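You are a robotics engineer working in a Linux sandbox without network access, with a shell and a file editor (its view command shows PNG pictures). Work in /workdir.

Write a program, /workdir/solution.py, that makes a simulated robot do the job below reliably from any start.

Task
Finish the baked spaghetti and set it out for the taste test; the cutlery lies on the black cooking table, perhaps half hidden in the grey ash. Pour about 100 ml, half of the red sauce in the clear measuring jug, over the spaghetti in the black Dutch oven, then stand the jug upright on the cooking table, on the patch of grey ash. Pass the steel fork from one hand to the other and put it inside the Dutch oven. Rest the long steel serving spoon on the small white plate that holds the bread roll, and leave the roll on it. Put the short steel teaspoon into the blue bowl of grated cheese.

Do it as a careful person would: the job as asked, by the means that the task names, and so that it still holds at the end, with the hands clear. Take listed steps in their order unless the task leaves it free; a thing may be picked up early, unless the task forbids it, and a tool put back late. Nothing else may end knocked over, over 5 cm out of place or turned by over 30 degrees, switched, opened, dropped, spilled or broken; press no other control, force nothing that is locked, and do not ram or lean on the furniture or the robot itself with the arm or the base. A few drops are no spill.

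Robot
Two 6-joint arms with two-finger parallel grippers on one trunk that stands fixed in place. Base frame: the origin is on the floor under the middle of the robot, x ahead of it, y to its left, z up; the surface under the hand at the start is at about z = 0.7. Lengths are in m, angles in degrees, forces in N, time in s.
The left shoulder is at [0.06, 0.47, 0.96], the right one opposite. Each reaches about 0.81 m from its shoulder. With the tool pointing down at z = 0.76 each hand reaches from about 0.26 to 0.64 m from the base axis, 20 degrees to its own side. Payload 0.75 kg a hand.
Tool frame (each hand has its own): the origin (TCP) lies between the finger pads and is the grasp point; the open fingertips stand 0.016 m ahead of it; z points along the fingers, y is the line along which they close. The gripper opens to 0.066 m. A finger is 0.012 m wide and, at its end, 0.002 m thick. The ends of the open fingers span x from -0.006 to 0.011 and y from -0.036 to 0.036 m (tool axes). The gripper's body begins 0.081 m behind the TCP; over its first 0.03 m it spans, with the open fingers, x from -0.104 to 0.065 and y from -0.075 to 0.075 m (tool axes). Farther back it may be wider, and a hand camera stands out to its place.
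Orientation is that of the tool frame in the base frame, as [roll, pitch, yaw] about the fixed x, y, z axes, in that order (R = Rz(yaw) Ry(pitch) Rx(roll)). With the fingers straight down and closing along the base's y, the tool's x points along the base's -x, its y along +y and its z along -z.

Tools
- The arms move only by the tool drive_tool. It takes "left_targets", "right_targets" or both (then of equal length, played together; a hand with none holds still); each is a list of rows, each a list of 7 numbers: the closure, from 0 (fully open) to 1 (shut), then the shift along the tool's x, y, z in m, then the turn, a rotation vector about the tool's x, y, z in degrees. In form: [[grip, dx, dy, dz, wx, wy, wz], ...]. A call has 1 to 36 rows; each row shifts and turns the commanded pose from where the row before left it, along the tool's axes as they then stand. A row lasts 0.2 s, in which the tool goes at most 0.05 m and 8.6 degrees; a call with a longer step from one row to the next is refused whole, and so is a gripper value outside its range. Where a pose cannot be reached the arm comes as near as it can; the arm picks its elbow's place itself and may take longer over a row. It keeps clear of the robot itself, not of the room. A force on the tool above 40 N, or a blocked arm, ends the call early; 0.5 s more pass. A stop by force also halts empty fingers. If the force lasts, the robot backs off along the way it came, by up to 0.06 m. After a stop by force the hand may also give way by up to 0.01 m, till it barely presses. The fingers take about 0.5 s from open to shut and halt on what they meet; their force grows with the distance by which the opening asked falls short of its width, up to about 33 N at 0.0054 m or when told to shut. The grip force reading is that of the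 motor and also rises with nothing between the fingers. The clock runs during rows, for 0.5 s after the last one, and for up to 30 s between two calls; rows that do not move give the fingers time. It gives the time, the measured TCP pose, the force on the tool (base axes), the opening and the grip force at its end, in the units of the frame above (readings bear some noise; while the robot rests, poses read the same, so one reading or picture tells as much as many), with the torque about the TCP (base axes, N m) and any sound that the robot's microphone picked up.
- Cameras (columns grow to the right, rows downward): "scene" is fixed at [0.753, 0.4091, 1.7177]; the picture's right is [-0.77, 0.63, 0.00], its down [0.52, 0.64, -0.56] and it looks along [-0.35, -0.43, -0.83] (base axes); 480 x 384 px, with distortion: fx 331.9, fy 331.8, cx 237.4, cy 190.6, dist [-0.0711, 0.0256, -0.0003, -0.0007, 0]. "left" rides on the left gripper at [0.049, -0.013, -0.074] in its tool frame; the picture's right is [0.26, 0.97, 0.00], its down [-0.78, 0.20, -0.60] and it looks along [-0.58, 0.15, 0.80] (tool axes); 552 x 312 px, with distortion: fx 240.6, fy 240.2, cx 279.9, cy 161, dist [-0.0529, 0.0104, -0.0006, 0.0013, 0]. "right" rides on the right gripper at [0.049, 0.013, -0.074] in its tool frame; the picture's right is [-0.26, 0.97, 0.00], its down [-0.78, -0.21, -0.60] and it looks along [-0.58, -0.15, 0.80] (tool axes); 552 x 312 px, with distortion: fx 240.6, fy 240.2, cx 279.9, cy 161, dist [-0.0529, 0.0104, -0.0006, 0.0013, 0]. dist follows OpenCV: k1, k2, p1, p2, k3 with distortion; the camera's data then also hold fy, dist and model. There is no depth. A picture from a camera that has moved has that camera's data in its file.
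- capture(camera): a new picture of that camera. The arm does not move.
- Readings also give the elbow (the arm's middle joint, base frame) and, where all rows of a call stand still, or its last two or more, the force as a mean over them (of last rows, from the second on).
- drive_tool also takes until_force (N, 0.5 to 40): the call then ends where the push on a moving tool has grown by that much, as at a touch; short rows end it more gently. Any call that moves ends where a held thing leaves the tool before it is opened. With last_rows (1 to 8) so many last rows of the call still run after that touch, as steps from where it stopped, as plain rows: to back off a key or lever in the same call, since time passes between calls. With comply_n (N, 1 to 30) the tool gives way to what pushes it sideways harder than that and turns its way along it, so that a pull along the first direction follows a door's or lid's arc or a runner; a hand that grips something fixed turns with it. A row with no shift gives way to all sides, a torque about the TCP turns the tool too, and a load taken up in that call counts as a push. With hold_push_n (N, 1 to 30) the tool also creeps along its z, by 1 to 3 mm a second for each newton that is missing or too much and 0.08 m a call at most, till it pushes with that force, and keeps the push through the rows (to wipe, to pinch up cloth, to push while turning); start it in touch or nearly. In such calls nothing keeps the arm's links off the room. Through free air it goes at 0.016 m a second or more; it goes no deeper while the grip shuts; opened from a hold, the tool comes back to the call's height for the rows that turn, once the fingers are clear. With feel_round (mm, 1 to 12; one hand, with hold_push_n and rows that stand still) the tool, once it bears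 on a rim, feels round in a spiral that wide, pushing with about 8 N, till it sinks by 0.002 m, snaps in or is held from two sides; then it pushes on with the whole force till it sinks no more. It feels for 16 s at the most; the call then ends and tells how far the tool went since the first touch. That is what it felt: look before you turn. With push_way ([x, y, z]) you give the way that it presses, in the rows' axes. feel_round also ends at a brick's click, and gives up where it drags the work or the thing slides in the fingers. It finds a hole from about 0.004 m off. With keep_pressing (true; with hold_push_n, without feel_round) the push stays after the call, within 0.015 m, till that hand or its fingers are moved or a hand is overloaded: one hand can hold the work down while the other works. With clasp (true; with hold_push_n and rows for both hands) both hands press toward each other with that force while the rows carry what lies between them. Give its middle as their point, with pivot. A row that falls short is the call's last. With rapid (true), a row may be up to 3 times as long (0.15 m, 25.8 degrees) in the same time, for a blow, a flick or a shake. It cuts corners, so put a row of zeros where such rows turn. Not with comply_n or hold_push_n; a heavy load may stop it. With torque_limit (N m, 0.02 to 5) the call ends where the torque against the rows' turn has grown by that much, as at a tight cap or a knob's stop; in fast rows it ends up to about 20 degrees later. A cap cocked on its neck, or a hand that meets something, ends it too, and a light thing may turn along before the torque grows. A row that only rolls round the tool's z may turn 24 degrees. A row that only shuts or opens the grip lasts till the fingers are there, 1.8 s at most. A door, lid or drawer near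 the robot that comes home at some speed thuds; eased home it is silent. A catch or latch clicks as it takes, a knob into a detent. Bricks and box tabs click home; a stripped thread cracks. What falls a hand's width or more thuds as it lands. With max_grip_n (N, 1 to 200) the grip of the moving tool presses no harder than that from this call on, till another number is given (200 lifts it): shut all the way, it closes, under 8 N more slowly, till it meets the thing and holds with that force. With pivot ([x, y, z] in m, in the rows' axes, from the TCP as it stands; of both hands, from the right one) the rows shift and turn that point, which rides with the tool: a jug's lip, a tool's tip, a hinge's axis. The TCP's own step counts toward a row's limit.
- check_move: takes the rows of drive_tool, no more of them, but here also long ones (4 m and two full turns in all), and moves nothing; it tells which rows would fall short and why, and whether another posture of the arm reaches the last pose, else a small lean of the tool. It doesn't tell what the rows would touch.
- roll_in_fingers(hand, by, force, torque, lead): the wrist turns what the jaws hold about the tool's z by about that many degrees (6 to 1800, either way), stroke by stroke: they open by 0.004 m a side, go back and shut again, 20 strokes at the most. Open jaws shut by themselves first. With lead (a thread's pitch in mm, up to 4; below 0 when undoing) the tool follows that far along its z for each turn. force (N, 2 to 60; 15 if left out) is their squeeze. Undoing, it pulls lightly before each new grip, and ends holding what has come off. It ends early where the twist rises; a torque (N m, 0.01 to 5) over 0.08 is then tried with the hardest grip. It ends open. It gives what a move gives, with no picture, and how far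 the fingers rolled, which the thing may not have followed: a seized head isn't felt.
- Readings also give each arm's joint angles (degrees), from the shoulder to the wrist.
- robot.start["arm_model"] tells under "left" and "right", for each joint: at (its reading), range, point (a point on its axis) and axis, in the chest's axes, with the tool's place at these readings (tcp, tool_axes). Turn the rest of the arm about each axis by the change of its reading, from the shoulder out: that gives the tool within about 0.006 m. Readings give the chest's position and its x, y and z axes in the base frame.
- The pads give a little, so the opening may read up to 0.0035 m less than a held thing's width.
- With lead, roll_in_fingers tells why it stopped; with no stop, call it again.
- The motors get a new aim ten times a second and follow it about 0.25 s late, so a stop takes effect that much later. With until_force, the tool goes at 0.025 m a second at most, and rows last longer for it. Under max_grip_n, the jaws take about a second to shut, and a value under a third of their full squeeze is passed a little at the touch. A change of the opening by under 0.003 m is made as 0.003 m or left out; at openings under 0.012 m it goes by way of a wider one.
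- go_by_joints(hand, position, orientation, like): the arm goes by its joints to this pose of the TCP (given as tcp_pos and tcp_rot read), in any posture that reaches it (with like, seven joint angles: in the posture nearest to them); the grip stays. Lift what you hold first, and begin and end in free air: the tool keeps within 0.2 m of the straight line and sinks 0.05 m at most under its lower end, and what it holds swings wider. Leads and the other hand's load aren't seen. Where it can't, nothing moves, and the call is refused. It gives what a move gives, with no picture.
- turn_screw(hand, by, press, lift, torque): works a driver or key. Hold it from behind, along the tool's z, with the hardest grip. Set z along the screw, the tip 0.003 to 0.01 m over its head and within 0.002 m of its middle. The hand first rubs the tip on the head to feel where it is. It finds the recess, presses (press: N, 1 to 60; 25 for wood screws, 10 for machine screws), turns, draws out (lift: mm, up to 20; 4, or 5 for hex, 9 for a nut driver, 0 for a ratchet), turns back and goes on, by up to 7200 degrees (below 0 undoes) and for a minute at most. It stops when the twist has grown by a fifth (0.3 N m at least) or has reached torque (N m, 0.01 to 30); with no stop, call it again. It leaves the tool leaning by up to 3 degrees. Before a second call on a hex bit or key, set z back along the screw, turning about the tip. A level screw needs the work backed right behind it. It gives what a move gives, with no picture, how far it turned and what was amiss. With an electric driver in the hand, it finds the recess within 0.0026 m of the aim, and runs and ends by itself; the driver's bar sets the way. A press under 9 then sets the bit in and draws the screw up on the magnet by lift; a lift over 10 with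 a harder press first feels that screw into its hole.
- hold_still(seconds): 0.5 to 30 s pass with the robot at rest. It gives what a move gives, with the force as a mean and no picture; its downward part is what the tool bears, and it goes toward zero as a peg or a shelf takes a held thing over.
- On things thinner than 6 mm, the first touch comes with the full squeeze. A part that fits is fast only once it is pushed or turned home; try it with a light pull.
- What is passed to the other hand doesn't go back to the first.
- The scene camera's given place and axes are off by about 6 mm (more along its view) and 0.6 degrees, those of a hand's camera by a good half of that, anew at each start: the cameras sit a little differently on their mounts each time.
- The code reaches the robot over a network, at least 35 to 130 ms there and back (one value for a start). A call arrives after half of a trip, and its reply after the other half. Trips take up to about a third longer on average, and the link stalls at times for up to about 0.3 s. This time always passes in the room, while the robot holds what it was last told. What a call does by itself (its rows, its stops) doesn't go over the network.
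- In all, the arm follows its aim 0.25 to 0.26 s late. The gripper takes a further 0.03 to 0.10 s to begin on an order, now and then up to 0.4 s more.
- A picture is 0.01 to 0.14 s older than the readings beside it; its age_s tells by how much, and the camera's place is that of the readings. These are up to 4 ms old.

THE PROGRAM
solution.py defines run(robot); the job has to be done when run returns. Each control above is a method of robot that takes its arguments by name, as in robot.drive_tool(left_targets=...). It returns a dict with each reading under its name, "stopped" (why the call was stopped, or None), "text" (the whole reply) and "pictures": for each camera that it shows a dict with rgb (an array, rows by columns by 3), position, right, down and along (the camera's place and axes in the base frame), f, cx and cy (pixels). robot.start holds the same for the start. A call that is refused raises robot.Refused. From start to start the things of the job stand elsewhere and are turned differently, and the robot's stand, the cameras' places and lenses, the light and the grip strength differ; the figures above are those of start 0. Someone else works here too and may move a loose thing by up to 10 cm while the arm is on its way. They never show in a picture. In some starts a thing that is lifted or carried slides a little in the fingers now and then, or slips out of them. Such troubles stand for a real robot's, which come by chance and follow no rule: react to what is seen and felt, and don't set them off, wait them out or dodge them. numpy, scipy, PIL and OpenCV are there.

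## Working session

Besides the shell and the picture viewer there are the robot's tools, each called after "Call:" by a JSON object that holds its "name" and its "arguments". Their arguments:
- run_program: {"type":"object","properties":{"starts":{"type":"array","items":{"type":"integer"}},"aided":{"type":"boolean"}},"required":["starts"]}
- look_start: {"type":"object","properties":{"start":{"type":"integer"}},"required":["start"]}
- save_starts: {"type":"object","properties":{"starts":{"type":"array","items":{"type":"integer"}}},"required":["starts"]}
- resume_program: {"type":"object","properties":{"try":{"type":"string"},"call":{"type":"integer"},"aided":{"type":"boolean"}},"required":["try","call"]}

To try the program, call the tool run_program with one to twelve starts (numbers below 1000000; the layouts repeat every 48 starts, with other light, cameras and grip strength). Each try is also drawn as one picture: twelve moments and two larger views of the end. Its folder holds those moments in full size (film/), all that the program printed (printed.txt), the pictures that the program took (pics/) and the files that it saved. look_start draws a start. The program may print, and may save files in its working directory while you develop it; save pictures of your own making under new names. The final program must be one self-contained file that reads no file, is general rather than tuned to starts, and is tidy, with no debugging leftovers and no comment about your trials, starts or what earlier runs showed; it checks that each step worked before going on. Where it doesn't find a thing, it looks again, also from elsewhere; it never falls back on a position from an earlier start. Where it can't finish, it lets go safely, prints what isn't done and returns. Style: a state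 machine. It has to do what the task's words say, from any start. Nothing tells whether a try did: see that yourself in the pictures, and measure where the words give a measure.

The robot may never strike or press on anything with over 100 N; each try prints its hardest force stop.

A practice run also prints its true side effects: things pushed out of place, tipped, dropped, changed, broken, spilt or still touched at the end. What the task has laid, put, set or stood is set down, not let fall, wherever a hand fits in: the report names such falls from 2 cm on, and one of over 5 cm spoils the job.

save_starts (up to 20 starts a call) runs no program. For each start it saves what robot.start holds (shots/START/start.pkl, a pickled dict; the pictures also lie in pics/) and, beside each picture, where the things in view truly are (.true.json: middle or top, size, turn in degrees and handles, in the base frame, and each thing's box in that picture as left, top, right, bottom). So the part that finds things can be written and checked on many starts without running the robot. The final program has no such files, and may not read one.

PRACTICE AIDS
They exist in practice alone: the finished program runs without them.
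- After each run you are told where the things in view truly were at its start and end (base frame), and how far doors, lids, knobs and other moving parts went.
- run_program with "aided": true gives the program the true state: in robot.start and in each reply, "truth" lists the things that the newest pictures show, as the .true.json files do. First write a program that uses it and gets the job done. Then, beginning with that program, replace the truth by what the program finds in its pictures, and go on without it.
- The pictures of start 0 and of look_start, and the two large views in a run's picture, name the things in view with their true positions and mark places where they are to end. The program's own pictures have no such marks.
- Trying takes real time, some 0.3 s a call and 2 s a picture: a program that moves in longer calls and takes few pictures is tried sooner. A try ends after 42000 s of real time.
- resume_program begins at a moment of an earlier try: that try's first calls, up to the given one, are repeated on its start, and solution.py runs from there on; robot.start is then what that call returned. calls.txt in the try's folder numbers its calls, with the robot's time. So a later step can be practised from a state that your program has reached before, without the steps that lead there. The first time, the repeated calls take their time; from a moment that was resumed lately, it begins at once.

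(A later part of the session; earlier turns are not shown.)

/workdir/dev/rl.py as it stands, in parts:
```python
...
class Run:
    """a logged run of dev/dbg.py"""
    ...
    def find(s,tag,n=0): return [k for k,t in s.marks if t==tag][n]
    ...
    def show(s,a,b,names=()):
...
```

Call:
{"name": "run_program", "arguments": {"starts": [66,142,141,133,98,100,102,104,107,122,118,99], "aided": true}}

```text
start 66: the program ran to its end; ended at 386 s after 185 calls; force stops 0; side effects: none; picture: runs/030_start66/film.png
truly, at the start (base frame, m): measuring jug middle [0.315, -0.03, 0.772], turned 180.0 degrees; dutch oven middle [0.429, -0.272, 0.777], turned 1.0 degrees; cooking table coal spot top [0.45, 0.18, 0.7], turned -90.0 degrees; fork middle [0.376, 0.368, 0.711], turned -18.0 degrees; serving spoon middle [0.41, 0.11, 0.711], turned 0.0 degrees; bread plate middle [0.53, 0.0, 0.71], turned -90.0 degrees; teaspoon middle [0.34, 0.238, 0.707], turned 60.0 degrees; parmesan bowl middle [0.472, 0.215, 0.728], turned -81.0 degrees; wire bail middle [0.429, -0.177, 0.835], turned to -0.0 degrees (shut 0.0, open 90.0); baked spaghetti serving middle [0.372, -0.176, 0.769]; cheesy meatball middle [0.294, -0.268, 0.799]; baked spaghetti serving middle [0.334, -0.214, 0.767]; baked spaghetti serving middle [0.424, -0.163, 0.768]; cheesy meatball middle [0.483, -0.157, 0.79]; baked spaghetti serving middle [0.317, -0.269, 0.769]; plain meatball middle [0.296, -0.3, 0.791]
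truly, at the end (base frame, m): measuring jug middle [0.369, 0.174, 0.772], turned -32.0 degrees; dutch oven middle [0.429, -0.272, 0.777], turned 1.0 degrees; cooking table coal spot top [0.45, 0.18, 0.7], turned -90.0 degrees; fork middle [0.411, -0.282, 0.799], turned 178.0 degrees; serving spoon middle [0.512, -0.05, 0.725], turned 135.0 degrees; bread plate middle [0.53, 0.0, 0.71], turned -90.0 degrees; teaspoon middle [0.48, 0.185, 0.75], turned 105.0 degrees; parmesan bowl middle [0.472, 0.215, 0.728], turned -81.0 degrees; cheesy meatball middle [0.319, -0.331, 0.801]; cheesy meatball middle [0.333, -0.362, 0.792]; plain meatball middle [0.296, -0.3, 0.791]; cheesy meatball middle [0.294, -0.268, 0.799]; cheesy meatball middle [0.444, -0.4, 0.786]; baked spaghetti serving middle [0.367, -0.362, 0.765]; baked spaghetti serving middle [0.325, -0.32, 0.768]; baked spaghetti serving middle [0.435, -0.379, 0.768]
truly, parts that move: wire bail turns from 0 (shut) to 90 (open) degrees: -0 at the start, -0 to -0 on the way, -0 at the end
The job is done.
su maro maro maro taju po stju stju ch tafo pafo lacu ch lacu ch lacu ch fi left 109 keep 108 real 713

start 142: the program ran to its end; ended at 336 s after 169 calls; force stops 0; side effects: none; picture: runs/030_start142/film.png
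truly, at the start (base frame, m): measuring jug middle [0.365, 0.02, 0.772], turned 180.0 degrees; dutch oven middle [0.495, -0.263, 0.777], turned -83.0 degrees; cooking table coal spot top [0.5, 0.23, 0.7], turned -90.0 degrees; fork middle [0.407, 0.423, 0.711], turned -177.0 degrees; serving spoon middle [0.414, 0.223, 0.711], turned 167.0 degrees; bread plate middle [0.58, 0.05, 0.71], turned -90.0 degrees; teaspoon middle [0.38, 0.315, 0.707], turned 0.0 degrees; parmesan bowl middle [0.617, 0.369, 0.728], turned -46.0 degrees; cheesy meatball middle [0.425, -0.159, 0.801]; cheesy meatball middle [0.395, -0.177, 0.792]; plain meatball middle [0.453, -0.133, 0.791]; cheesy meatball middle [0.486, -0.128, 0.799]; baked spaghetti serving middle [0.437, -0.164, 0.768]; baked spaghetti serving middle [0.399, -0.211, 0.765]; baked spaghetti serving middle [0.487, -0.151, 0.769]; cheesy meatball middle [0.369, -0.291, 0.786]
truly, at the end (base frame, m): measuring jug middle [0.557, 0.279, 0.772], turned 0.0 degrees; dutch oven middle [0.495, -0.263, 0.777], turned -83.0 degrees; cooking table coal spot top [0.5, 0.23, 0.7], turned -90.0 degrees; fork middle [0.5, -0.257, 0.798], turned 179.0 degrees; serving spoon middle [0.565, 0.004, 0.726], turned 135.0 degrees; bread plate middle [0.58, 0.05, 0.71], turned -90.0 degrees; teaspoon middle [0.635, 0.34, 0.75], turned 119.0 degrees; parmesan bowl middle [0.617, 0.369, 0.728], turned -46.0 degrees; cheesy meatball middle [0.442, -0.367, 0.787]; cheesy meatball middle [0.369, -0.291, 0.786]; baked spaghetti serving middle [0.445, -0.356, 0.766]; baked spaghetti serving middle [0.389, -0.28, 0.768]; plain meatball middle [0.507, -0.386, 0.787]; baked spaghetti serving middle [0.459, -0.289, 0.77]
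truly, parts that move: wire bail turns from 0 (shut) to 90 (open) degrees: -0 at the start, -0 to -0 on the way, -0 at the end
The job is done.
su maro taju po stju stju ch tafo pafo lacu ch lacu ch lacu ch fi left 110 keep 108 real 568

start 141: the program ran to its end; ended at 376 s after 177 calls; force stops 0; side effects: fork was let fall 3 cm into its place; picture: runs/030_start141/film.png
truly, at the start (base frame, m): measuring jug middle [0.315, 0.02, 0.772], turned 180.0 degrees; dutch oven middle [0.443, -0.261, 0.777], turned -165.0 degrees; cooking table coal spot top [0.45, 0.23, 0.7], turned -90.0 degrees; fork middle [0.45, 0.419, 0.711], turned 173.0 degrees; serving spoon middle [0.41, 0.16, 0.711], turned 0.0 degrees; bread plate middle [0.53, 0.05, 0.71], turned -90.0 degrees; teaspoon middle [0.405, 0.301, 0.707], turned -58.0 degrees; parmesan bowl middle [0.534, 0.269, 0.728], turned 109.0 degrees; cheesy meatball middle [0.398, -0.14, 0.786]; cheesy meatball middle [0.332, -0.222, 0.787]; baked spaghetti serving middle [0.412, -0.158, 0.768]; baked spaghetti serving middle [0.344, -0.224, 0.766]; baked spaghetti serving middle [0.412, -0.229, 0.77]; cheesy meatball middle [0.515, -0.151, 0.792]; baked spaghetti serving middle [0.482, -0.159, 0.765]; plain meatball middle [0.323, -0.289, 0.787]
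truly, at the end (base frame, m): measuring jug middle [0.366, 0.276, 0.772], turned 119.0 degrees; dutch oven middle [0.443, -0.261, 0.777], turned -165.0 degrees; cooking table coal spot top [0.45, 0.23, 0.7], turned -90.0 degrees; fork middle [0.451, -0.26, 0.795], turned 179.0 degrees; serving spoon middle [0.513, 0.095, 0.726], turned -135.0 degrees; bread plate middle [0.53, 0.05, 0.71], turned -90.0 degrees; teaspoon middle [0.506, 0.251, 0.75], turned 28.0 degrees; parmesan bowl middle [0.534, 0.269, 0.728], turned 109.0 degrees; wire bail middle [0.465, -0.354, 0.835], turned to -0.0 degrees (shut 0.0, open 90.0); cheesy meatball middle [0.418, -0.386, 0.79]; plain meatball middle [0.323, -0.289, 0.787]; baked spaghetti serving middle [0.41, -0.366, 0.763]; baked spaghetti serving middle [0.348, -0.313, 0.765]; baked spaghetti serving middle [0.406, -0.292, 0.767]; cheesy meatball middle [0.332, -0.222, 0.787]; baked spaghetti serving middle [0.474, -0.366, 0.768]
truly, parts that move: wire bail turns from 0 (shut) to 90 (open) degrees: -0 at the start, -0 to -0 on the way, -0 at the end
The job is done.
su maro maro taju po stju stju ch tafo pafo lacu ch lacu ch lacu ch fi left 102 keep 101 real 686

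start 133: the program ran to its end; ended at 333 s after 158 calls; force stops 0; side effects: none; picture: runs/030_start133/film.png
truly, at the start (base frame, m): measuring jug middle [0.315, -0.03, 0.772], turned 180.0 degrees; dutch oven middle [0.46, -0.275, 0.777], turned -178.0 degrees; cooking table coal spot top [0.45, 0.18, 0.7], turned -90.0 degrees; fork middle [0.35, 0.34, 0.711], turned -13.0 degrees; serving spoon middle [0.41, 0.11, 0.711], turned 0.0 degrees; bread plate middle [0.53, 0.0, 0.71], turned -90.0 degrees; teaspoon middle [0.309, 0.208, 0.707], turned -22.0 degrees; parmesan bowl middle [0.574, 0.273, 0.728], turned -40.0 degrees; cheesy meatball middle [0.361, -0.212, 0.787]; cheesy meatball middle [0.444, -0.147, 0.786]; plain meatball middle [0.341, -0.279, 0.788]; baked spaghetti serving middle [0.372, -0.216, 0.766]; baked spaghetti serving middle [0.453, -0.168, 0.768]; baked spaghetti serving middle [0.437, -0.237, 0.77]; baked spaghetti serving middle [0.355, -0.303, 0.765]; baked spaghetti serving middle [0.417, -0.296, 0.767]
truly, at the end (base frame, m): measuring jug middle [0.468, 0.209, 0.772], turned 146.0 degrees; dutch oven middle [0.46, -0.275, 0.777], turned -178.0 degrees; cooking table coal spot top [0.45, 0.18, 0.7], turned -90.0 degrees; fork middle [0.468, -0.277, 0.794], turned 177.0 degrees; serving spoon middle [0.499, 0.033, 0.726], turned 16.0 degrees; bread plate middle [0.53, 0.0, 0.71], turned -90.0 degrees; teaspoon middle [0.559, 0.3, 0.749], turned -58.0 degrees; parmesan bowl middle [0.574, 0.273, 0.728], turned -40.0 degrees; wire bail middle [0.46, -0.37, 0.835], turned to -0.0 degrees (shut 0.0, open 90.0); cheesy meatball middle [0.407, -0.39, 0.79]; plain meatball middle [0.341, -0.278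, 0.788]; baked spaghetti serving middle [0.403, -0.369, 0.763]; baked spaghetti serving middle [0.355, -0.303, 0.765]; baked spaghetti serving middle [0.466, -0.384, 0.768]; baked spaghetti serving middle [0.417, -0.296, 0.767]; cheesy meatball middle [0.361, -0.212, 0.787]
truly, parts that move: wire bail turns from 0 (shut) to 90 (open) degrees: -0 at the start, -0 to -0 on the way, -0 at the end
LAY_CUTLERY: the teaspoon is not where it was
The job is done.
su maro taju po stju stju ch tafo pafo lacu ch lacu ch lacu re se lacu ch fi left 109 keep 107 real 622

start 98: the program ran to its end; ended at 466 s after 206 calls; force stops 0; side effects: none; picture: runs/030_start98/film.png
truly, at the start (base frame, m): measuring jug middle [0.333, -0.05, 0.772], turned -173.0 degrees; dutch oven middle [0.402, -0.334, 0.777], turned 4.0 degrees; cooking table coal spot top [0.45, 0.18, 0.7], turned -90.0 degrees; fork middle [0.36, 0.33, 0.711], turned 0.0 degrees; serving spoon middle [0.41, 0.11, 0.711], turned 0.0 degrees; bread plate middle [0.53, 0.0, 0.71], turned -90.0 degrees; teaspoon middle [0.355, 0.249, 0.707], turned -176.0 degrees; parmesan bowl middle [0.551, 0.258, 0.728], turned 30.0 degrees; wire bail middle [0.397, -0.239, 0.835], turned to -0.0 degrees (shut 0.0, open 90.0); baked spaghetti serving middle [0.34, -0.241, 0.769]; cheesy meatball middle [0.45, -0.216, 0.79]; baked spaghetti serving middle [0.391, -0.225, 0.768]; baked spaghetti serving middle [0.304, -0.281, 0.767]; cheesy meatball middle [0.267, -0.337, 0.799]; baked spaghetti serving middle [0.377, -0.297, 0.77]; baked spaghetti serving middle [0.454, -0.237, 0.763]
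truly, at the end (base frame, m): measuring jug middle [0.446, 0.193, 0.772], turned 88.0 degrees; dutch oven middle [0.402, -0.334, 0.777], turned 4.0 degrees; fork middle [0.381, -0.346, 0.8], turned 176.0 degrees; serving spoon middle [0.515, -0.044, 0.726], turned 134.0 degrees; bread plate middle [0.53, 0.0, 0.71], turned -90.0 degrees; teaspoon middle [0.561, 0.228, 0.749], turned 103.0 degrees; parmesan bowl middle [0.551, 0.258, 0.728], turned 30.0 degrees; cheesy meatball middle [0.295, -0.399, 0.801]; cheesy meatball middle [0.311, -0.429, 0.792]; plain meatball middle [0.27, -0.369, 0.791]; cheesy meatball middle [0.267, -0.337, 0.799]; baked spaghetti serving middle [0.345, -0.427, 0.765]; cheesy meatball middle [0.424, -0.461, 0.786]; baked spaghetti serving middle [0.3, -0.387, 0.768]; baked spaghetti serving middle [0.365, -0.359, 0.771]; baked spaghetti serving middle [0.29, -0.337, 0.769]
truly, parts that move: wire bail turns from 0 (shut) to 90 (open) degrees: -0 at the start, -0 to -0 on the way, -0 at the end
MAKE_ROOM: the serving spoon is not where it was
The job is done.
su maro re se maro maro maro taju po stju stju ch tafo pafo lacu ch lacu ch lacu ch fi left 109 keep 108 real 878

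start 100: the program ran to its end; ended at 309 s after 151 calls; force stops 0; side effects: none; picture: runs/030_start100/film.png
truly, at the start (base frame, m): measuring jug middle [0.365, -0.03, 0.772], turned 180.0 degrees; dutch oven middle [0.498, -0.305, 0.777], turned 13.0 degrees; cooking table coal spot top [0.5, 0.18, 0.7], turned -90.0 degrees; fork middle [0.401, 0.329, 0.711], turned 3.0 degrees; serving spoon middle [0.42, 0.143, 0.711], turned -4.0 degrees; bread plate middle [0.58, 0.0, 0.71], turned -90.0 degrees; teaspoon middle [0.39, 0.227, 0.707], turned -2.0 degrees; parmesan bowl middle [0.585, 0.333, 0.728], turned -60.0 degrees; wire bail middle [0.478, -0.212, 0.835], turned to -0.0 degrees (shut 0.0, open 90.0); baked spaghetti serving middle [0.422, -0.223, 0.769]; baked spaghetti serving middle [0.393, -0.268, 0.767]; baked spaghetti serving middle [0.47, -0.199, 0.768]; cheesy meatball middle [0.365, -0.329, 0.799]; cheesy meatball middle [0.526, -0.181, 0.79]; baked spaghetti serving middle [0.467, -0.273, 0.77]; baked spaghetti serving middle [0.388, -0.326, 0.769]
truly, at the end (base frame, m): measuring jug middle [0.538, 0.23, 0.772], turned 3.0 degrees; dutch oven middle [0.498, -0.305, 0.777], turned 13.0 degrees; cooking table coal spot top [0.5, 0.18, 0.7], turned -90.0 degrees; fork middle [0.488, -0.307, 0.793], turned 177.0 degrees; serving spoon middle [0.535, -0.019, 0.726], turned -45.0 degrees; bread plate middle [0.58, 0.0, 0.71], turned -90.0 degrees; teaspoon middle [0.558, 0.36, 0.751], turned -44.0 degrees; parmesan bowl middle [0.585, 0.333, 0.728], turned -60.0 degrees; cheesy meatball middle [0.402, -0.386, 0.801]; plain meatball middle [0.373, -0.36, 0.791]; cheesy meatball middle [0.365, -0.329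, 0.799]; cheesy meatball middle [0.423, -0.413, 0.792]; baked spaghetti serving middle [0.406, -0.374, 0.768]; baked spaghetti serving middle [0.388, -0.325, 0.769]; baked spaghetti serving middle [0.456, -0.406, 0.765]; baked spaghetti serving middle [0.465, -0.336, 0.771]
truly, parts that move: wire bail turns from 0 (shut) to 90 (open) degrees: -0 at the start, -0 to -0 on the way, -0 at the end
The job is done.
su maro taju po stju stju ch tafo pafo lacu ch lacu ch lacu ch fi left 101 keep 99 real 629

start 102: the program ran to its end; ended at 409 s after 186 calls; force stops 0; side effects: none; picture: runs/030_start102/film.png
truly, at the start (base frame, m): measuring jug middle [0.377, -0.023, 0.772], turned -173.0 degrees; dutch oven middle [0.495, -0.391, 0.777], turned 8.0 degrees; cooking table coal spot top [0.5, 0.18, 0.7], turned -90.0 degrees; fork middle [0.41, 0.33, 0.711], turned 0.0 degrees; serving spoon middle [0.46, 0.11, 0.711], turned 0.0 degrees; bread plate middle [0.58, 0.0, 0.71], turned -90.0 degrees; teaspoon middle [0.458, 0.273, 0.707], turned 165.0 degrees; parmesan bowl middle [0.62, 0.28, 0.728], turned -154.0 degrees; wire bail middle [0.484, -0.296, 0.835], turned to -0.0 degrees (shut 0.0, open 90.0); baked spaghetti serving middle [0.427, -0.302, 0.769]; baked spaghetti serving middle [0.394, -0.344, 0.767]; baked spaghetti serving middle [0.477, -0.283, 0.768]; cheesy meatball middle [0.36, -0.402, 0.799]; cheesy meatball middle [0.535, -0.27, 0.79]; bread roll middle [0.58, 0.0, 0.73]
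truly, at the end (base frame, m): measuring jug middle [0.511, 0.215, 0.772], turned 88.0 degrees; dutch oven middle [0.495, -0.391, 0.777], turned 8.0 degrees; cooking table coal spot top [0.5, 0.18, 0.7], turned -90.0 degrees; fork middle [0.459, -0.388, 0.792], turned 170.0 degrees; serving spoon middle [0.529, 0.004, 0.725], turned -61.0 degrees; bread plate middle [0.58, 0.0, 0.71], turned -90.0 degrees; teaspoon middle [0.629, 0.244, 0.751], turned 104.0 degrees; parmesan bowl middle [0.62, 0.28, 0.728], turned -154.0 degrees; cheesy meatball middle [0.36, -0.404, 0.799]; cheesy meatball middle [0.392, -0.463, 0.801]; plain meatball middle [0.366, -0.434, 0.791]; cheesy meatball middle [0.41, -0.492, 0.792]; baked spaghetti serving middle [0.397, -0.451, 0.768]; baked spaghetti serving middle [0.383, -0.401, 0.768]; baked spaghetti serving middle [0.444, -0.488, 0.765]; baked spaghetti serving middle [0.394, -0.345, 0.767]
truly, parts that move: wire bail turns from 0 (shut) to 90 (open) degrees: -0 at the start, -0 to -0 on the way, -0 at the end
The job is done.
su maro maro taju po stju stju ch tafo pafo lacu ch lacu ch lacu ch fi left 109 keep 107 real 726

start 104: the program ran to its end; ended at 402 s after 200 calls; force stops 2, the hardest at 40 N; side effects: none; picture: runs/030_start104/film.png
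truly, at the start (base frame, m): measuring jug middle [0.379, -0.01, 0.772], turned -78.0 degrees; dutch oven middle [0.498, -0.37, 0.777], turned -4.0 degrees; cooking table coal spot top [0.5, 0.13, 0.7], turned -90.0 degrees; fork middle [0.419, 0.325, 0.711], turned 14.0 degrees; serving spoon middle [0.428, 0.14, 0.711], turned 176.0 degrees; bread plate middle [0.58, -0.05, 0.71], turned -90.0 degrees; teaspoon middle [0.386, 0.244, 0.707], turned -9.0 degrees; parmesan bowl middle [0.601, 0.32, 0.728], turned 176.0 degrees; wire bail middle [0.507, -0.275, 0.835], turned to -0.0 degrees (shut 0.0, open 90.0); cheesy meatball middle [0.364, -0.353, 0.799]; baked spaghetti serving middle [0.409, -0.303, 0.767]; baked spaghetti serving middle [0.45, -0.269, 0.769]; plain meatball middle [0.362, -0.385, 0.791]; baked spaghetti serving middle [0.387, -0.357, 0.769]; baked spaghetti serving middle [0.503, -0.261, 0.768]; cheesy meatball middle [0.382, -0.419, 0.801]
truly, at the end (base frame, m): measuring jug middle [0.541, 0.152, 0.772], turned -90.0 degrees; dutch oven middle [0.498, -0.37, 0.777], turned -4.0 degrees; cooking table coal spot top [0.5, 0.13, 0.7], turned -90.0 degrees; fork middle [0.491, -0.366, 0.796], turned -180.0 degrees; serving spoon middle [0.539, -0.026, 0.726], turned 30.0 degrees; bread plate middle [0.58, -0.05, 0.71], turned -90.0 degrees; teaspoon middle [0.62, 0.291, 0.75], turned 121.0 degrees; parmesan bowl middle [0.601, 0.32, 0.728], turned 176.0 degrees; cheesy meatball middle [0.382, -0.419, 0.801]; cheesy meatball middle [0.394, -0.451, 0.792]; plain meatball middle [0.362, -0.385, 0.791]; cheesy meatball middle [0.364, -0.353, 0.799]; baked spaghetti serving middle [0.389, -0.408, 0.768]; baked spaghetti serving middle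 [0.428, -0.454, 0.765]; baked spaghetti serving middle [0.387, -0.357, 0.769]; baked spaghetti serving middle [0.457, -0.389, 0.771]
truly, parts that move: wire bail turns from 0 (shut) to 90 (open) degrees: -0 at the start, -0 to -0 on the way, -0 at the end
STAND_JUG: the left arm was stopped in row 6 (left hand): the force on the tool passed its limit at 40 N (the readings are from after the stop); the commanded pose is now the measured one
STAND_JUG: the left arm was stopped in row 5 (left hand): the force on the tool passed its limit at 40 N (the readings are from after the stop); the commanded pose is now the measured one
The job is done.
su maro taju po stju stju maro maro stju re stju re stju ch tafo pafo lacu ch lacu ch lacu ch fi left 111 keep 109 real 768

start 107: the program ran to its end; ended at 510 s after 238 calls; force stops 1, the hardest at 40 N; side effects: none; picture: runs/030_start107/film.png
truly, at the start (base frame, m): measuring jug middle [0.315, -0.03, 0.772], turned 180.0 degrees; dutch oven middle [0.42, -0.336, 0.777], turned 20.0 degrees; cooking table coal spot top [0.45, 0.18, 0.7], turned -90.0 degrees; fork middle [0.359, 0.349, 0.711], turned -162.0 degrees; serving spoon middle [0.442, 0.151, 0.711], turned 171.0 degrees; bread plate middle [0.53, 0.0, 0.71], turned -90.0 degrees; teaspoon middle [0.418, 0.273, 0.707], turned 3.0 degrees; parmesan bowl middle [0.592, 0.355, 0.728], turned 148.0 degrees; wire bail middle [0.39, -0.245, 0.835], turned to -0.0 degrees (shut 0.0, open 90.0); cheesy meatball middle [0.435, -0.21, 0.79]; baked spaghetti serving middle [0.381, -0.234, 0.768]; baked spaghetti serving middle [0.335, -0.263, 0.769]; baked spaghetti serving middle [0.445, -0.229, 0.763]; baked spaghetti serving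 middle [0.312, -0.311, 0.767]; bread roll middle [0.53, 0.0, 0.73]; baked spaghetti serving middle [0.386, -0.307, 0.77]
truly, at the end (base frame, m): measuring jug middle [0.337, -0.029, 0.772], turned -179.0 degrees; dutch oven middle [0.42, -0.336, 0.777], turned 20.0 degrees; cooking table coal spot top [0.45, 0.18, 0.7], turned -90.0 degrees; fork middle [0.359, 0.349, 0.711], turned -162.0 degrees; serving spoon middle [0.442, 0.151, 0.711], turned 171.0 degrees; bread plate middle [0.53, 0.0, 0.71], turned -90.0 degrees; teaspoon middle [0.418, 0.273, 0.707], turned 3.0 degrees; parmesan bowl middle [0.592, 0.355, 0.728], turned 148.0 degrees; cheesy meatball middle [0.334, -0.427, 0.801]; cheesy meatball middle [0.291, -0.374, 0.799]; plain meatball middle [0.302, -0.405, 0.791]; cheesy meatball middle [0.357, -0.452, 0.792]; baked spaghetti serving middle [0.336, -0.414, 0.768]; baked spaghetti serving middle [0.313, -0.368, 0.769]; baked spaghetti serving middle [0.39, -0.441, 0.765]; wire bail middle [0.39, -0.245, 0.835], turned to -0.0 degrees (shut 0.0, open 90.0)
truly, parts that move: wire bail turns from 0 (shut) to 90 (open) degrees: -0 at the start, -0 to -0 on the way, -0 at the end
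POUR: the right arm was stopped in row 12 (right hand): the force on the tool passed its limit at 40 N (the readings are from after the stop); the commanded pose is now the measured one
Not done: passing the fork, placing the jug, placing the fork, placing the serving spoon, placing the teaspoon
su maro taju po re po stju stju maro stju maro stju maro stju maro stju maro stju maro stju maro stju maro stju maro stju maro stju maro fi left 48 keep 46 real 925

start 122: the program ran to its end; ended at 379 s after 185 calls; force stops 0; side effects: fork was let fall 2 cm into its place; picture: runs/030_start122/film.png
truly, at the start (base frame, m): measuring jug middle [0.365, -0.03, 0.772], turned 180.0 degrees; dutch oven middle [0.489, -0.358, 0.777], turned 179.0 degrees; cooking table coal spot top [0.5, 0.18, 0.7], turned -90.0 degrees; fork middle [0.401, 0.356, 0.711], turned -24.0 degrees; serving spoon middle [0.46, 0.11, 0.711], turned 0.0 degrees; bread plate middle [0.58, 0.0, 0.71], turned -90.0 degrees; teaspoon middle [0.414, 0.21, 0.707], turned -17.0 degrees; parmesan bowl middle [0.6, 0.28, 0.728], turned 51.0 degrees; cheesy meatball middle [0.393, -0.291, 0.787]; cheesy meatball middle [0.478, -0.23, 0.786]; baked spaghetti serving middle [0.403, -0.296, 0.766]; plain meatball middle [0.366, -0.353, 0.787]; baked spaghetti serving middle [0.487, -0.251, 0.768]; baked spaghetti serving middle [0.468, -0.319, 0.77]
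truly, at the end (base frame, m): measuring jug middle [0.526, 0.204, 0.772], turned 9.0 degrees; dutch oven middle [0.489, -0.358, 0.777], turned 179.0 degrees; cooking table coal spot top [0.5, 0.18, 0.7], turned -90.0 degrees; fork middle [0.486, -0.357, 0.794], turned 179.0 degrees; serving spoon middle [0.531, -0.005, 0.726], turned -60.0 degrees; bread plate middle [0.58, 0.0, 0.71], turned -90.0 degrees; teaspoon middle [0.58, 0.313, 0.751], turned -59.0 degrees; parmesan bowl middle [0.6, 0.282, 0.728], turned 52.0 degrees; wire bail middle [0.485, -0.453, 0.835], turned to -0.0 degrees (shut 0.0, open 90.0); cheesy meatball middle [0.431, -0.471, 0.79]; plain meatball middle [0.366, -0.353, 0.787]; baked spaghetti serving middle [0.383, -0.382, 0.765]; baked spaghetti serving middle [0.428, -0.45, 0.763]; cheesy meatball middle [0.393, -0.291, 0.787]; baked spaghetti serving middle [0.445, -0.378, 0.767]; baked spaghetti serving middle [0.49, -0.468, 0.768]
truly, parts that move: wire bail turns from 0 (shut) to 90 (open) degrees: -0 at the start, -0 to -0 on the way, -0 at the end
The job is done.
su maro maro taju po stju stju ch tafo pafo lacu ch lacu ch lacu ch fi left 108 keep 106 real 698

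start 118: the program ran to its end; ended at 307 s after 156 calls; force stops 0; side effects: none; picture: runs/030_start118/film.png
truly, at the start (base frame, m): measuring jug middle [0.328, 0.005, 0.772], turned -165.0 degrees; dutch oven middle [0.465, -0.347, 0.777], turned 37.0 degrees; cooking table coal spot top [0.45, 0.18, 0.7], turned -90.0 degrees; fork middle [0.378, 0.354, 0.711], turned 150.0 degrees; serving spoon middle [0.4, 0.142, 0.711], turned -175.0 degrees; bread plate middle [0.53, 0.0, 0.71], turned -90.0 degrees; teaspoon middle [0.344, 0.217, 0.707], turned -3.0 degrees; parmesan bowl middle [0.561, 0.362, 0.728], turned 82.0 degrees; wire bail middle [0.409, -0.27, 0.835], turned to -0.0 degrees (shut 0.0, open 90.0); cheesy meatball middle [0.441, -0.222, 0.79]; baked spaghetti serving middle [0.396, -0.262, 0.768]; baked spaghetti serving middle [0.456, -0.237, 0.763]; baked spaghetti serving middle [0.362, -0.303, 0.769]; baked spaghetti serving middle [0.424, -0.33, 0.77]; baked spaghetti serving middle [0.487, -0.305, 0.767]; baked spaghetti serving middle [0.354, -0.356, 0.767]
truly, at the end (base frame, m): measuring jug middle [0.481, 0.237, 0.772], turned 146.0 degrees; dutch oven middle [0.465, -0.347, 0.777], turned 37.0 degrees; cooking table coal spot top [0.45, 0.18, 0.7], turned -90.0 degrees; fork middle [0.464, -0.344, 0.797], turned -175.0 degrees; serving spoon middle [0.516, -0.046, 0.726], turned 134.0 degrees; bread plate middle [0.53, 0.0, 0.71], turned -90.0 degrees; teaspoon middle [0.58, 0.333, 0.75], turned 121.0 degrees; parmesan bowl middle [0.561, 0.362, 0.728], turned 82.0 degrees; cheesy meatball middle [0.353, -0.423, 0.799]; plain meatball middle [0.374, -0.448, 0.791]; cheesy meatball middle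 [0.411, -0.46, 0.801]; cheesy meatball middle [0.441, -0.476, 0.792]; baked spaghetti serving middle [0.373, -0.411, 0.769]; wire bail middle [0.409, -0.27, 0.835], turned to -0.0 degrees (shut 0.0, open 90.0); baked spaghetti serving middle [0.409, -0.447, 0.768]; baked spaghetti serving middle [0.354, -0.356, 0.767]
truly, parts that move: wire bail turns from 0 (shut) to 90 (open) degrees: -0 at the start, -0 to -0 on the way, -0 at the end
The job is done.
su maro taju po stju stju ch tafo pafo lacu ch lacu ch lacu ch fi left 108 keep 106 real 606

start 99: the program ran to its end; ended at 408 s after 193 calls; force stops 0; side effects: none; picture: runs/030_start99/film.png
truly, at the start (base frame, m): measuring jug middle [0.315, -0.03, 0.772], turned 180.0 degrees; dutch oven middle [0.452, -0.331, 0.777], turned 165.0 degrees; cooking table coal spot top [0.45, 0.18, 0.7], turned -90.0 degrees; fork middle [0.425, 0.31, 0.711], turned 85.0 degrees; serving spoon middle [0.41, 0.11, 0.711], turned 0.0 degrees; bread plate middle [0.53, 0.0, 0.71], turned -90.0 degrees; teaspoon middle [0.303, 0.242, 0.707], turned 30.0 degrees; parmesan bowl middle [0.531, 0.299, 0.728], turned -92.0 degrees; cheesy meatball middle [0.376, -0.242, 0.787]; cheesy meatball middle [0.473, -0.204, 0.786]; baked spaghetti serving middle [0.385, -0.249, 0.766]; plain meatball middle [0.334, -0.295, 0.787]; baked spaghetti serving middle [0.476, -0.227, 0.768]; baked spaghetti serving middle [0.441, -0.288, 0.77]; baked spaghetti serving middle [0.344, -0.328, 0.765]; baked spaghetti serving middle [0.405, -0.339, 0.767]
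truly, at the end (base frame, m): measuring jug middle [0.46, 0.202, 0.772], turned 0.0 degrees; dutch oven middle [0.452, -0.331, 0.777], turned 165.0 degrees; cooking table coal spot top [0.45, 0.18, 0.7], turned -90.0 degrees; fork middle [0.438, -0.349, 0.796], turned -177.0 degrees; serving spoon middle [0.488, -0.025, 0.725], turned -29.0 degrees; bread plate middle [0.53, 0.0, 0.71], turned -90.0 degrees; teaspoon middle [0.514, 0.327, 0.75], turned -61.0 degrees; parmesan bowl middle [0.531, 0.299, 0.728], turned -92.0 degrees; wire bail middle [0.425, -0.422, 0.835], turned to -0.0 degrees (shut 0.0, open 90.0); cheesy meatball middle [0.368, -0.426, 0.79]; baked spaghetti serving middle [0.37, -0.405, 0.763]; plain meatball middle [0.334, -0.295, 0.787]; baked spaghetti serving middle [0.426, -0.437, 0.768]; baked spaghetti serving middle [0.344, -0.328, 0.765]; baked spaghetti serving middle [0.405, -0.339, 0.767]; baked spaghetti serving middle [0.463, -0.376, 0.77]
truly, parts that move: wire bail turns from 0 (shut) to 90 (open) degrees: -0 at the start, -0 to -0 on the way, -0 at the end
LAY_CUTLERY: the teaspoon is not where it was
The job is done.
su maro maro taju po stju stju ch tafo pafo lacu ch lacu ch lacu re se lacu ch fi left 108 keep 106 real 702
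```

```bash
cd /workdir; rm -rf src_old9; cp -r src src_old9; cat dev/rl.py | sed -n 20,60p; cat dev/dbg.py; cat src/h_sauce.py
```

```text
        if cam=='scene': v=View(r['pictures'][cam])
        else:
            arm=Arm(s.rb,cam);arm.note([r for n,a,r in s.log[:k+1] if 'left_tcp_pos' in r][-1]);e,loc,arm.mount,arm.mask_margin,held=r['placed']
            if held: arm.held=Thing(held[0]);arm.held.grip=held[1]
            v=View(r['pictures'][cam],arm);v.place(e);v.located=loc;v.held=held
        v.k=k;v.name=cam;v.truth={t['name']:t for t in r.get('truth') or []};return v
    def snaps(s,a=0,b=None): return [k for k in range(a,b or len(s.log)) if s.log[k][0]=='capture']
    def views(s,a=0,b=None): return [s.view(k) for k in s.snaps(a,b)]
    def show(s,a,b,names=()):
        for k in range(a,min(b,len(s.log))):
            n,arg,r=s.log[k]
            if n=='mark': print(k,r['tag']);continue
            t=' '.join(f"{t['name'][:7]}{np.round(np.array(t['centre'])*1e3).astype(int)}t{t.get('tilt')}y{t.get('yaw')}" for t in r.get('truth') or [] if t['name'] in names)
            if n=='capture': print(k,'cap',arg['camera'][0],int(r.get('placed',(0,0))[1]),t);continue
            h='left' if 'left_targets' in arg or arg.get('hand')=='left' else 'right'
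            print(k,n[:4],h[0],len(arg.get(h+'_targets',[])),np.round(np.array(r[h+'_tcp_pos'])*1e3).astype(int),np.round(r[h+'_force']).astype(int),r[h+'_gripper_width'],r['stopped'] or '',r['text'].split('sound')[1][:60] if 'sound' in r['text'] else '')
import time,traceback
def run(robot):
    robot=Rec(robot);job=Job(robot);W=job.hands;robot.marks=[];t0=time.time()
    def mark(tag):
        robot.log.append(('mark',{},dict(tag=tag,things={k:(None if t.pose is None else t.pose.copy(),None if t.grip is None else t.grip.copy(),t.done) for k,t in W.things.items()},
            held=[a.held and a.held.name for a in W.arms],pose=[a.pose for a in W.arms],mount=[a.mount for a in W.arms],w=[a.error_weights for a in W.arms],table=W.room.table.pose,ash=W.ash,sauce=W.sauce,
            lag=[a.lag.copy() for a in W.arms],strength={k:t.strength for k,t in W.things.items()})))
    def hook(o,n):
        f=getattr(o,n)
        def g(*a,**k):
            mark('>'+n)
            r=f(*a,**k);mark('<'+n);return r
        setattr(o,n,g)
    for s in State:
        if s.value: hook(job,s.value)
    for n in ('take','put','grasp','let_go','verify','confirm','follow_oven'): hook(W,n)
    snap=W.snap
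    def snap2(arm):
        v=snap(arm);robot.log[-1][2]['placed']=(v.error.copy(),v.located,arm.mount.copy(),arm.mask_margin,arm.held and (arm.held.name,arm.held.grip.copy()));return v
    W.snap=snap2
    try: job.run()
    except Exception: print(traceback.format_exc()[-900:])
    finally:
        print(' '.join(''.join(w[:2] for w in r['tag'][1:].split('_')) for n,a,r in robot.log if n=='mark' and r['tag'][0]=='>' and r['tag'][1:] in [s.value for s in State]),f'left {W.sauce:.0f} keep {job.sauce_to_keep or 0:.0f} real {time.time()-t0:.0f}')
        robot.save()


# ------------------------------------------------------------------ measuring the sauce

class Gauge:
    """Measures the sauce in the held jug by fitting its outline in the pictures of the hand's camera.

    The unknowns are the shift and the turn of the jug in the hand, and the volume (ml).
    """

    SPOUT, WEIR = np.array([-0.0715, 0.0, 0.145]), np.array([-0.063, 0.0, 0.145])
    HEIGHTS = np.linspace(SAUCE_BOTTOM, 0.145, 141)
    SPREAD = np.r_[0.003, 0.0025, 0.003, np.radians([2.0, 2.0, 1.0]), 200.0]
    POINT_WEIGHT = 0.35

    def __init__(self, grip, volume):
        self.in_hand = inverse(grip) @ shift(0, 0, 0.1)
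        self.state = np.r_[np.zeros(6), volume]

    @property
    def volume(self):
        return self.state[-1]

    @property
    def grip(self):
        return inverse(self.jug_in_hand(self.state))

    def jug_in_hand(self, state):
        return nudged(self.in_hand, state[:6]) @ shift(0, 0, -0.1)

    @classmethod
    def volume_under(cls, up, level):
        """The volume inside the jug below a plane, which is given in the jug's frame."""
        radii = sauce_radius(cls.HEIGHTS)
        chord = np.clip((level - up[2] * cls.HEIGHTS) / (max(np.hypot(up[0], up[1]), 0.02) * radii), -1, 1)
        areas = radii ** 2 * (np.arccos(-chord) + chord * np.sqrt(1 - chord ** 2))
        return (areas[1:] + areas[:-1]).sum() / 2 * (cls.HEIGHTS[1] - cls.HEIGHTS[0]) * 1e6

    @classmethod
    def tilt_for(cls, volume):
        """The tilt at which the jug keeps just this volume."""
        def kept(tilt):
            up = turn("y", tilt)[:3, 2]
            return cls.volume_under(up, up @ cls.WEIR)
        return optimize.brentq(lambda tilt: kept(tilt) - np.clip(volume, 5, 900), 0, 89)

    def body(self, up, volume):
        """Points on the edges of the sauce, in the jug's frame."""
        level = optimize.brentq(lambda level: self.volume_under(up, level) - np.clip(volume, 5, 900), -0.1, 0.2)
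        depth, radius = level - up[2] * SAUCE_BOTTOM, sauce_radius(SAUCE_BOTTOM)
        wet = np.degrees(np.arccos(np.clip(-depth / max(np.hypot(up[0], up[1]) * radius, 1e-6), -1, 1)))
        outward = heading(bearing(-up) + np.linspace(-wet, wet, 61))
        foot, wall = radius * outward + SAUCE_BOTTOM * UP, UP + SAUCE_FLARE * outward
        rise = np.clip((level - foot @ up) / np.maximum(wall @ up, 1e-3), 0, self.HEIGHTS[-1])
        return np.vstack([foot, foot + rise[:, None] * wall])

    def outline(self, view, state):
        """The corners of the sauce's outline as slopes of the camera's rays, and the sides' outward normals."""
        jug = view.true_tool @ self.jug_in_hand(state)
        points = view.local(carry(jug, self.body(jug[2, :3], state[-1])))
        slopes = points[:, :2] / points[:, 2:]
        corners = slopes[cv2.convexHull(slopes.astype(np.float32), returnPoints=False)[:, 0]]
        return corners, unit(np.roll(corners, -1, 0) - corners) @ [[0, -1], [1, 0]]

    def border(self, view, state, reach):
        """Where the red ends in the picture, sought within `reach` pixels across the expected outline."""
        corners, _ = self.outline(view, state)
        points, tangents = resampled(np.vstack([corners, corners[:1]]), 4 / view.K[0, 0])
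        offsets = np.arange(-reach - 2, reach + 2.1, 0.5) / view.K[0, 0]
        lines = points[:, None] + offsets[:, None] * (tangents @ [[0, -1], [1, 0]])[:, None]
        pixels = view.to_pixels(np.dstack([lines, np.ones(lines.shape[:2])]))
        red = pick(cv2.GaussianBlur(view.rgb.astype(np.float32) @ np.float32([1, -2, 1]), (0, 0), 0.8), pixels)
        clear = pick(view.open_view, pixels) > 0.99
        drop = (red[:, :-6] - red[:, 6:]) * (clear[:, :-6] & clear[:, 6:])
        best = drop.argmax(1)
        weight = np.maximum(drop - 0.6 * drop.max(1, keepdims=True), 0) * (np.abs(np.arange(drop.shape[1]) - best[:, None]) < 6)
        found = (weight[..., None] * lines[:, 3:-3]).sum(1) / (weight.sum(1)[:, None] + 1e-9)
        sure = (drop.max(1) > 0.2 * np.percentile(red[:, :4], 75)) & (clear.mean(1) > 0.8)
        return found[sure]

    def fit(self, views, volume):
        """The unknowns that suit pictures of the sauce, from a guess at its volume,
        and the least length of outline (pixels) that fits in one of them."""
        def misses(state, borders):
            parts = []
            for view, border in zip(views, borders):
                corners, normals = self.outline(view, state)
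                parts.append((border @ normals.T - (corners * normals).sum(1)).max(1) * view.K[0, 0])
            return parts

        def residuals(state, borders, scale):
            miss = np.concatenate(misses(state, borders))
            softened = np.sign(miss) * scale * np.sqrt(np.log1p((miss / scale) ** 2))
            return np.r_[self.POINT_WEIGHT * softened, (state - self.state) / self.SPREAD]

        state = np.r_[self.state[:6], volume]
        for reach in (20, 12, 6, 3):
            borders = [self.border(view, state, reach) for view in views]
            state = optimize.least_squares(residuals, state, args=(borders, reach / 3), x_scale=self.SPREAD, max_nfev=15).x
        return state, min(4 * (np.abs(miss) < 1).sum() for miss in misses(state, borders))

    def read(self, views):
        """Measures the sauce in pictures of one and the same volume; tells whether they showed it well enough."""
        state, length = max((self.fit(views, self.volume * share) for share in (1.3, 1.0, 0.75, 0.5)), key=lambda fit: fit[1])
        if length >= 120:
            self.state = state
        return length >= 120
```

View /workdir/runs/030_start107/film.png

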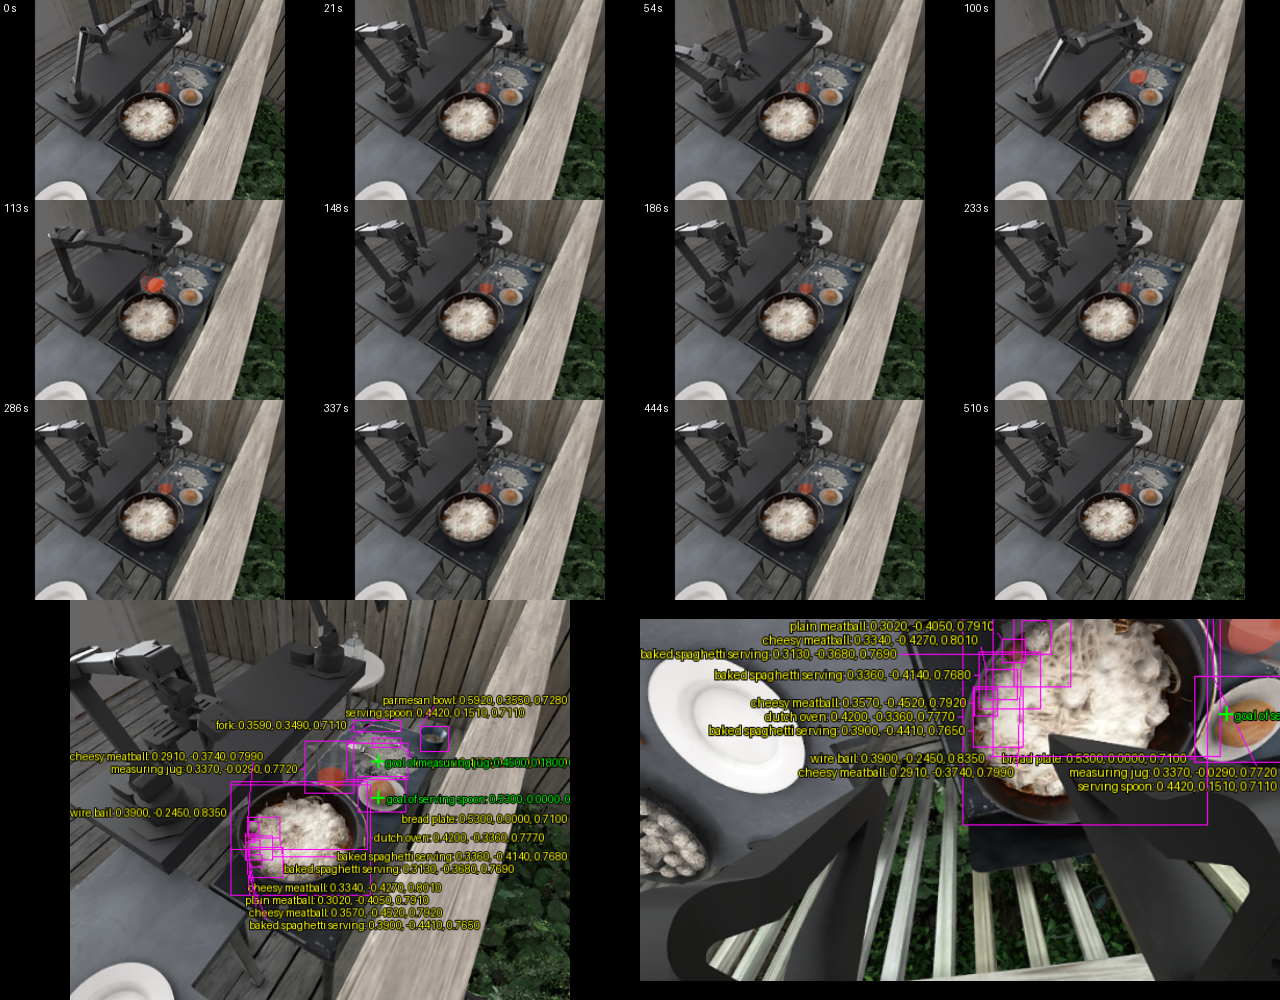

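```bash
cd /workdir/dev && export OMP_NUM_THREADS=1 OPENBLAS_NUM_THREADS=1; python3 - <<'E'
from rl import *
R=Run('030_start107')
k=R.find('>take_jug');k2=R.find('>stand_jug',2)
R.show(k,k2+1,('measuring jug',))
E
```

```text
31 >take_jug
32 >take
33 driv r 28 [249 -24 883] [2 4 6] 0.0659  
34 cap r 1 measuri[315 -30 772]t0y180.0
35 >confirm
36 <confirm
37 driv r 6 [249 -23 840] [3 4 5] 0.0659  
38 cap r 1 measuri[315 -30 772]t0y180.0
39 >confirm
40 <confirm
41 driv r 5 [248 -23 811] [3 4 5] 0.0659  
42 cap r 1 measuri[315 -30 772]t0y180.0
43 >confirm
44 <confirm
45 >grasp
46 driv r 1 [248 -24 811] [3 4 7] 0.0477  
47 <grasp
48 driv r 8 [244 -29 827] [  0  -3 -14] 0.0474  
49 driv r 5 [249 -26 840] [  1   5 -12] 0.0474  
50 driv r 3 [248 -24 850] [  6  11 -10] 0.0474  
51 <take
52 <take_jug
53 >pour
54 driv r 26 [371 -35 992] [-21 -28 -14] 0.0474 stopped in row 12 (right hand): the force on the tool passed its limit at 40 N (the readings are from after the stop); the commanded pose is now the measured one 
55 go_b r 0 [371 -34 988] [13 20  4] 0.0474  
56 >recover
57 <recover
58 >pour
59 driv r 20 [ 390 -183  993] [2 3 4] 0.0474  
60 >follow_oven
61 cap s 0 measuri[ 400 -245  946]t4y104.0
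62 <follow_oven
63 driv r 21 [ 392 -191 1053] [19 10  1] 0.047  
64 hold r 0 [ 391 -191 1053] [18  9 -1] 0.047  
65 cap r 1 measuri[ 393 -217  978]t37y105.0
66 driv r 13 [ 396 -216 1055] [2 2 3] 0.047  
67 hold r 0 [ 396 -216 1055] [0 2 2] 0.0467  
68 cap r 1 measuri[ 391 -215  973]t55y112.0
69 driv r 18 [ 387 -184  995] [-15 -14 -10] 0.0467  
70 <pour
71 >stand_jug
72 >put
73 driv r 23 [269 -24 852] [4 4 2] 0.0467  
74 cap r 1 measuri[333 -30 803]t3y-173.0
75 driv r 5 [269 -21 826] [1 4 2] 0.0467  
76 driv r 3 [271 -22 824] [ 3 11  5] 0.0467  
77 driv r 7 [273 -19 819] [ 3 11 18] 0.0467  
78 >let_go
79 driv r 1 [272 -19 820] [-2 -3  0] 0.0637  
80 driv r 8 [269 -20 898] [ -1  -3 -10] 0.0637  
81 <let_go
82 <put
83 <stand_jug
84 >stand_jug
85 >take
86 driv r 15 [ 280 -464 1127] [-10   1 -13] 0.0637  
87 driv l 16 [302  20 900] [-8 16 -2] 0.0358  
88 cap l 1 measuri[339 -23 772]t0y-173.0
89 >confirm
90 <confirm
91 driv l 6 [304  16 900] [-8 17 -1] 0.0358  
92 driv l 6 [309  17 856] [ 2 -3  6] 0.0358  
93 cap l 1 measuri[339 -23 772]t0y-173.0
94 >confirm
95 <confirm
96 driv l 5 [311  16 827] [ 0 -4  5] 0.0358  
97 cap l 1 measuri[339 -23 772]t0y-173.0
98 >confirm
99 <confirm
100 >grasp
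101 driv l 1 [311  16 826] [0 0 7] 0.0029  
102 <grasp
103 driv l 7 [308  21 844] [  0   0 -12] 0.0029  
104 driv l 4 [310  20 854] [  6 -10 -10] 0.0029  
105 driv l 3 [310  19 861] [  1  -1 -12] 0.0029  
106 <take
107 >put
108 driv l 4 [308  15 871] [  4  -7 -11] 0.0029  
109 cap l 0 measuri[334 -30 822]t3y-179.0
110 driv l 5 [307  15 838] [-1  0  2] 0.0029  
111 driv l 3 [307  16 840] [ 11 -21  -8] 0.0029  
112 driv l 7 [308  17 826] [-6 12  3] 0.0029  
113 >let_go
114 driv l 1 [308  17 826] [-1  1  0] 0.0198  
115 driv l 8 [305  21 907] [ 1  0 -8] 0.0198  
116 <let_go
117 <put
118 <stand_jug
119 >make_room
120 <make_room
121 >stand_jug
```

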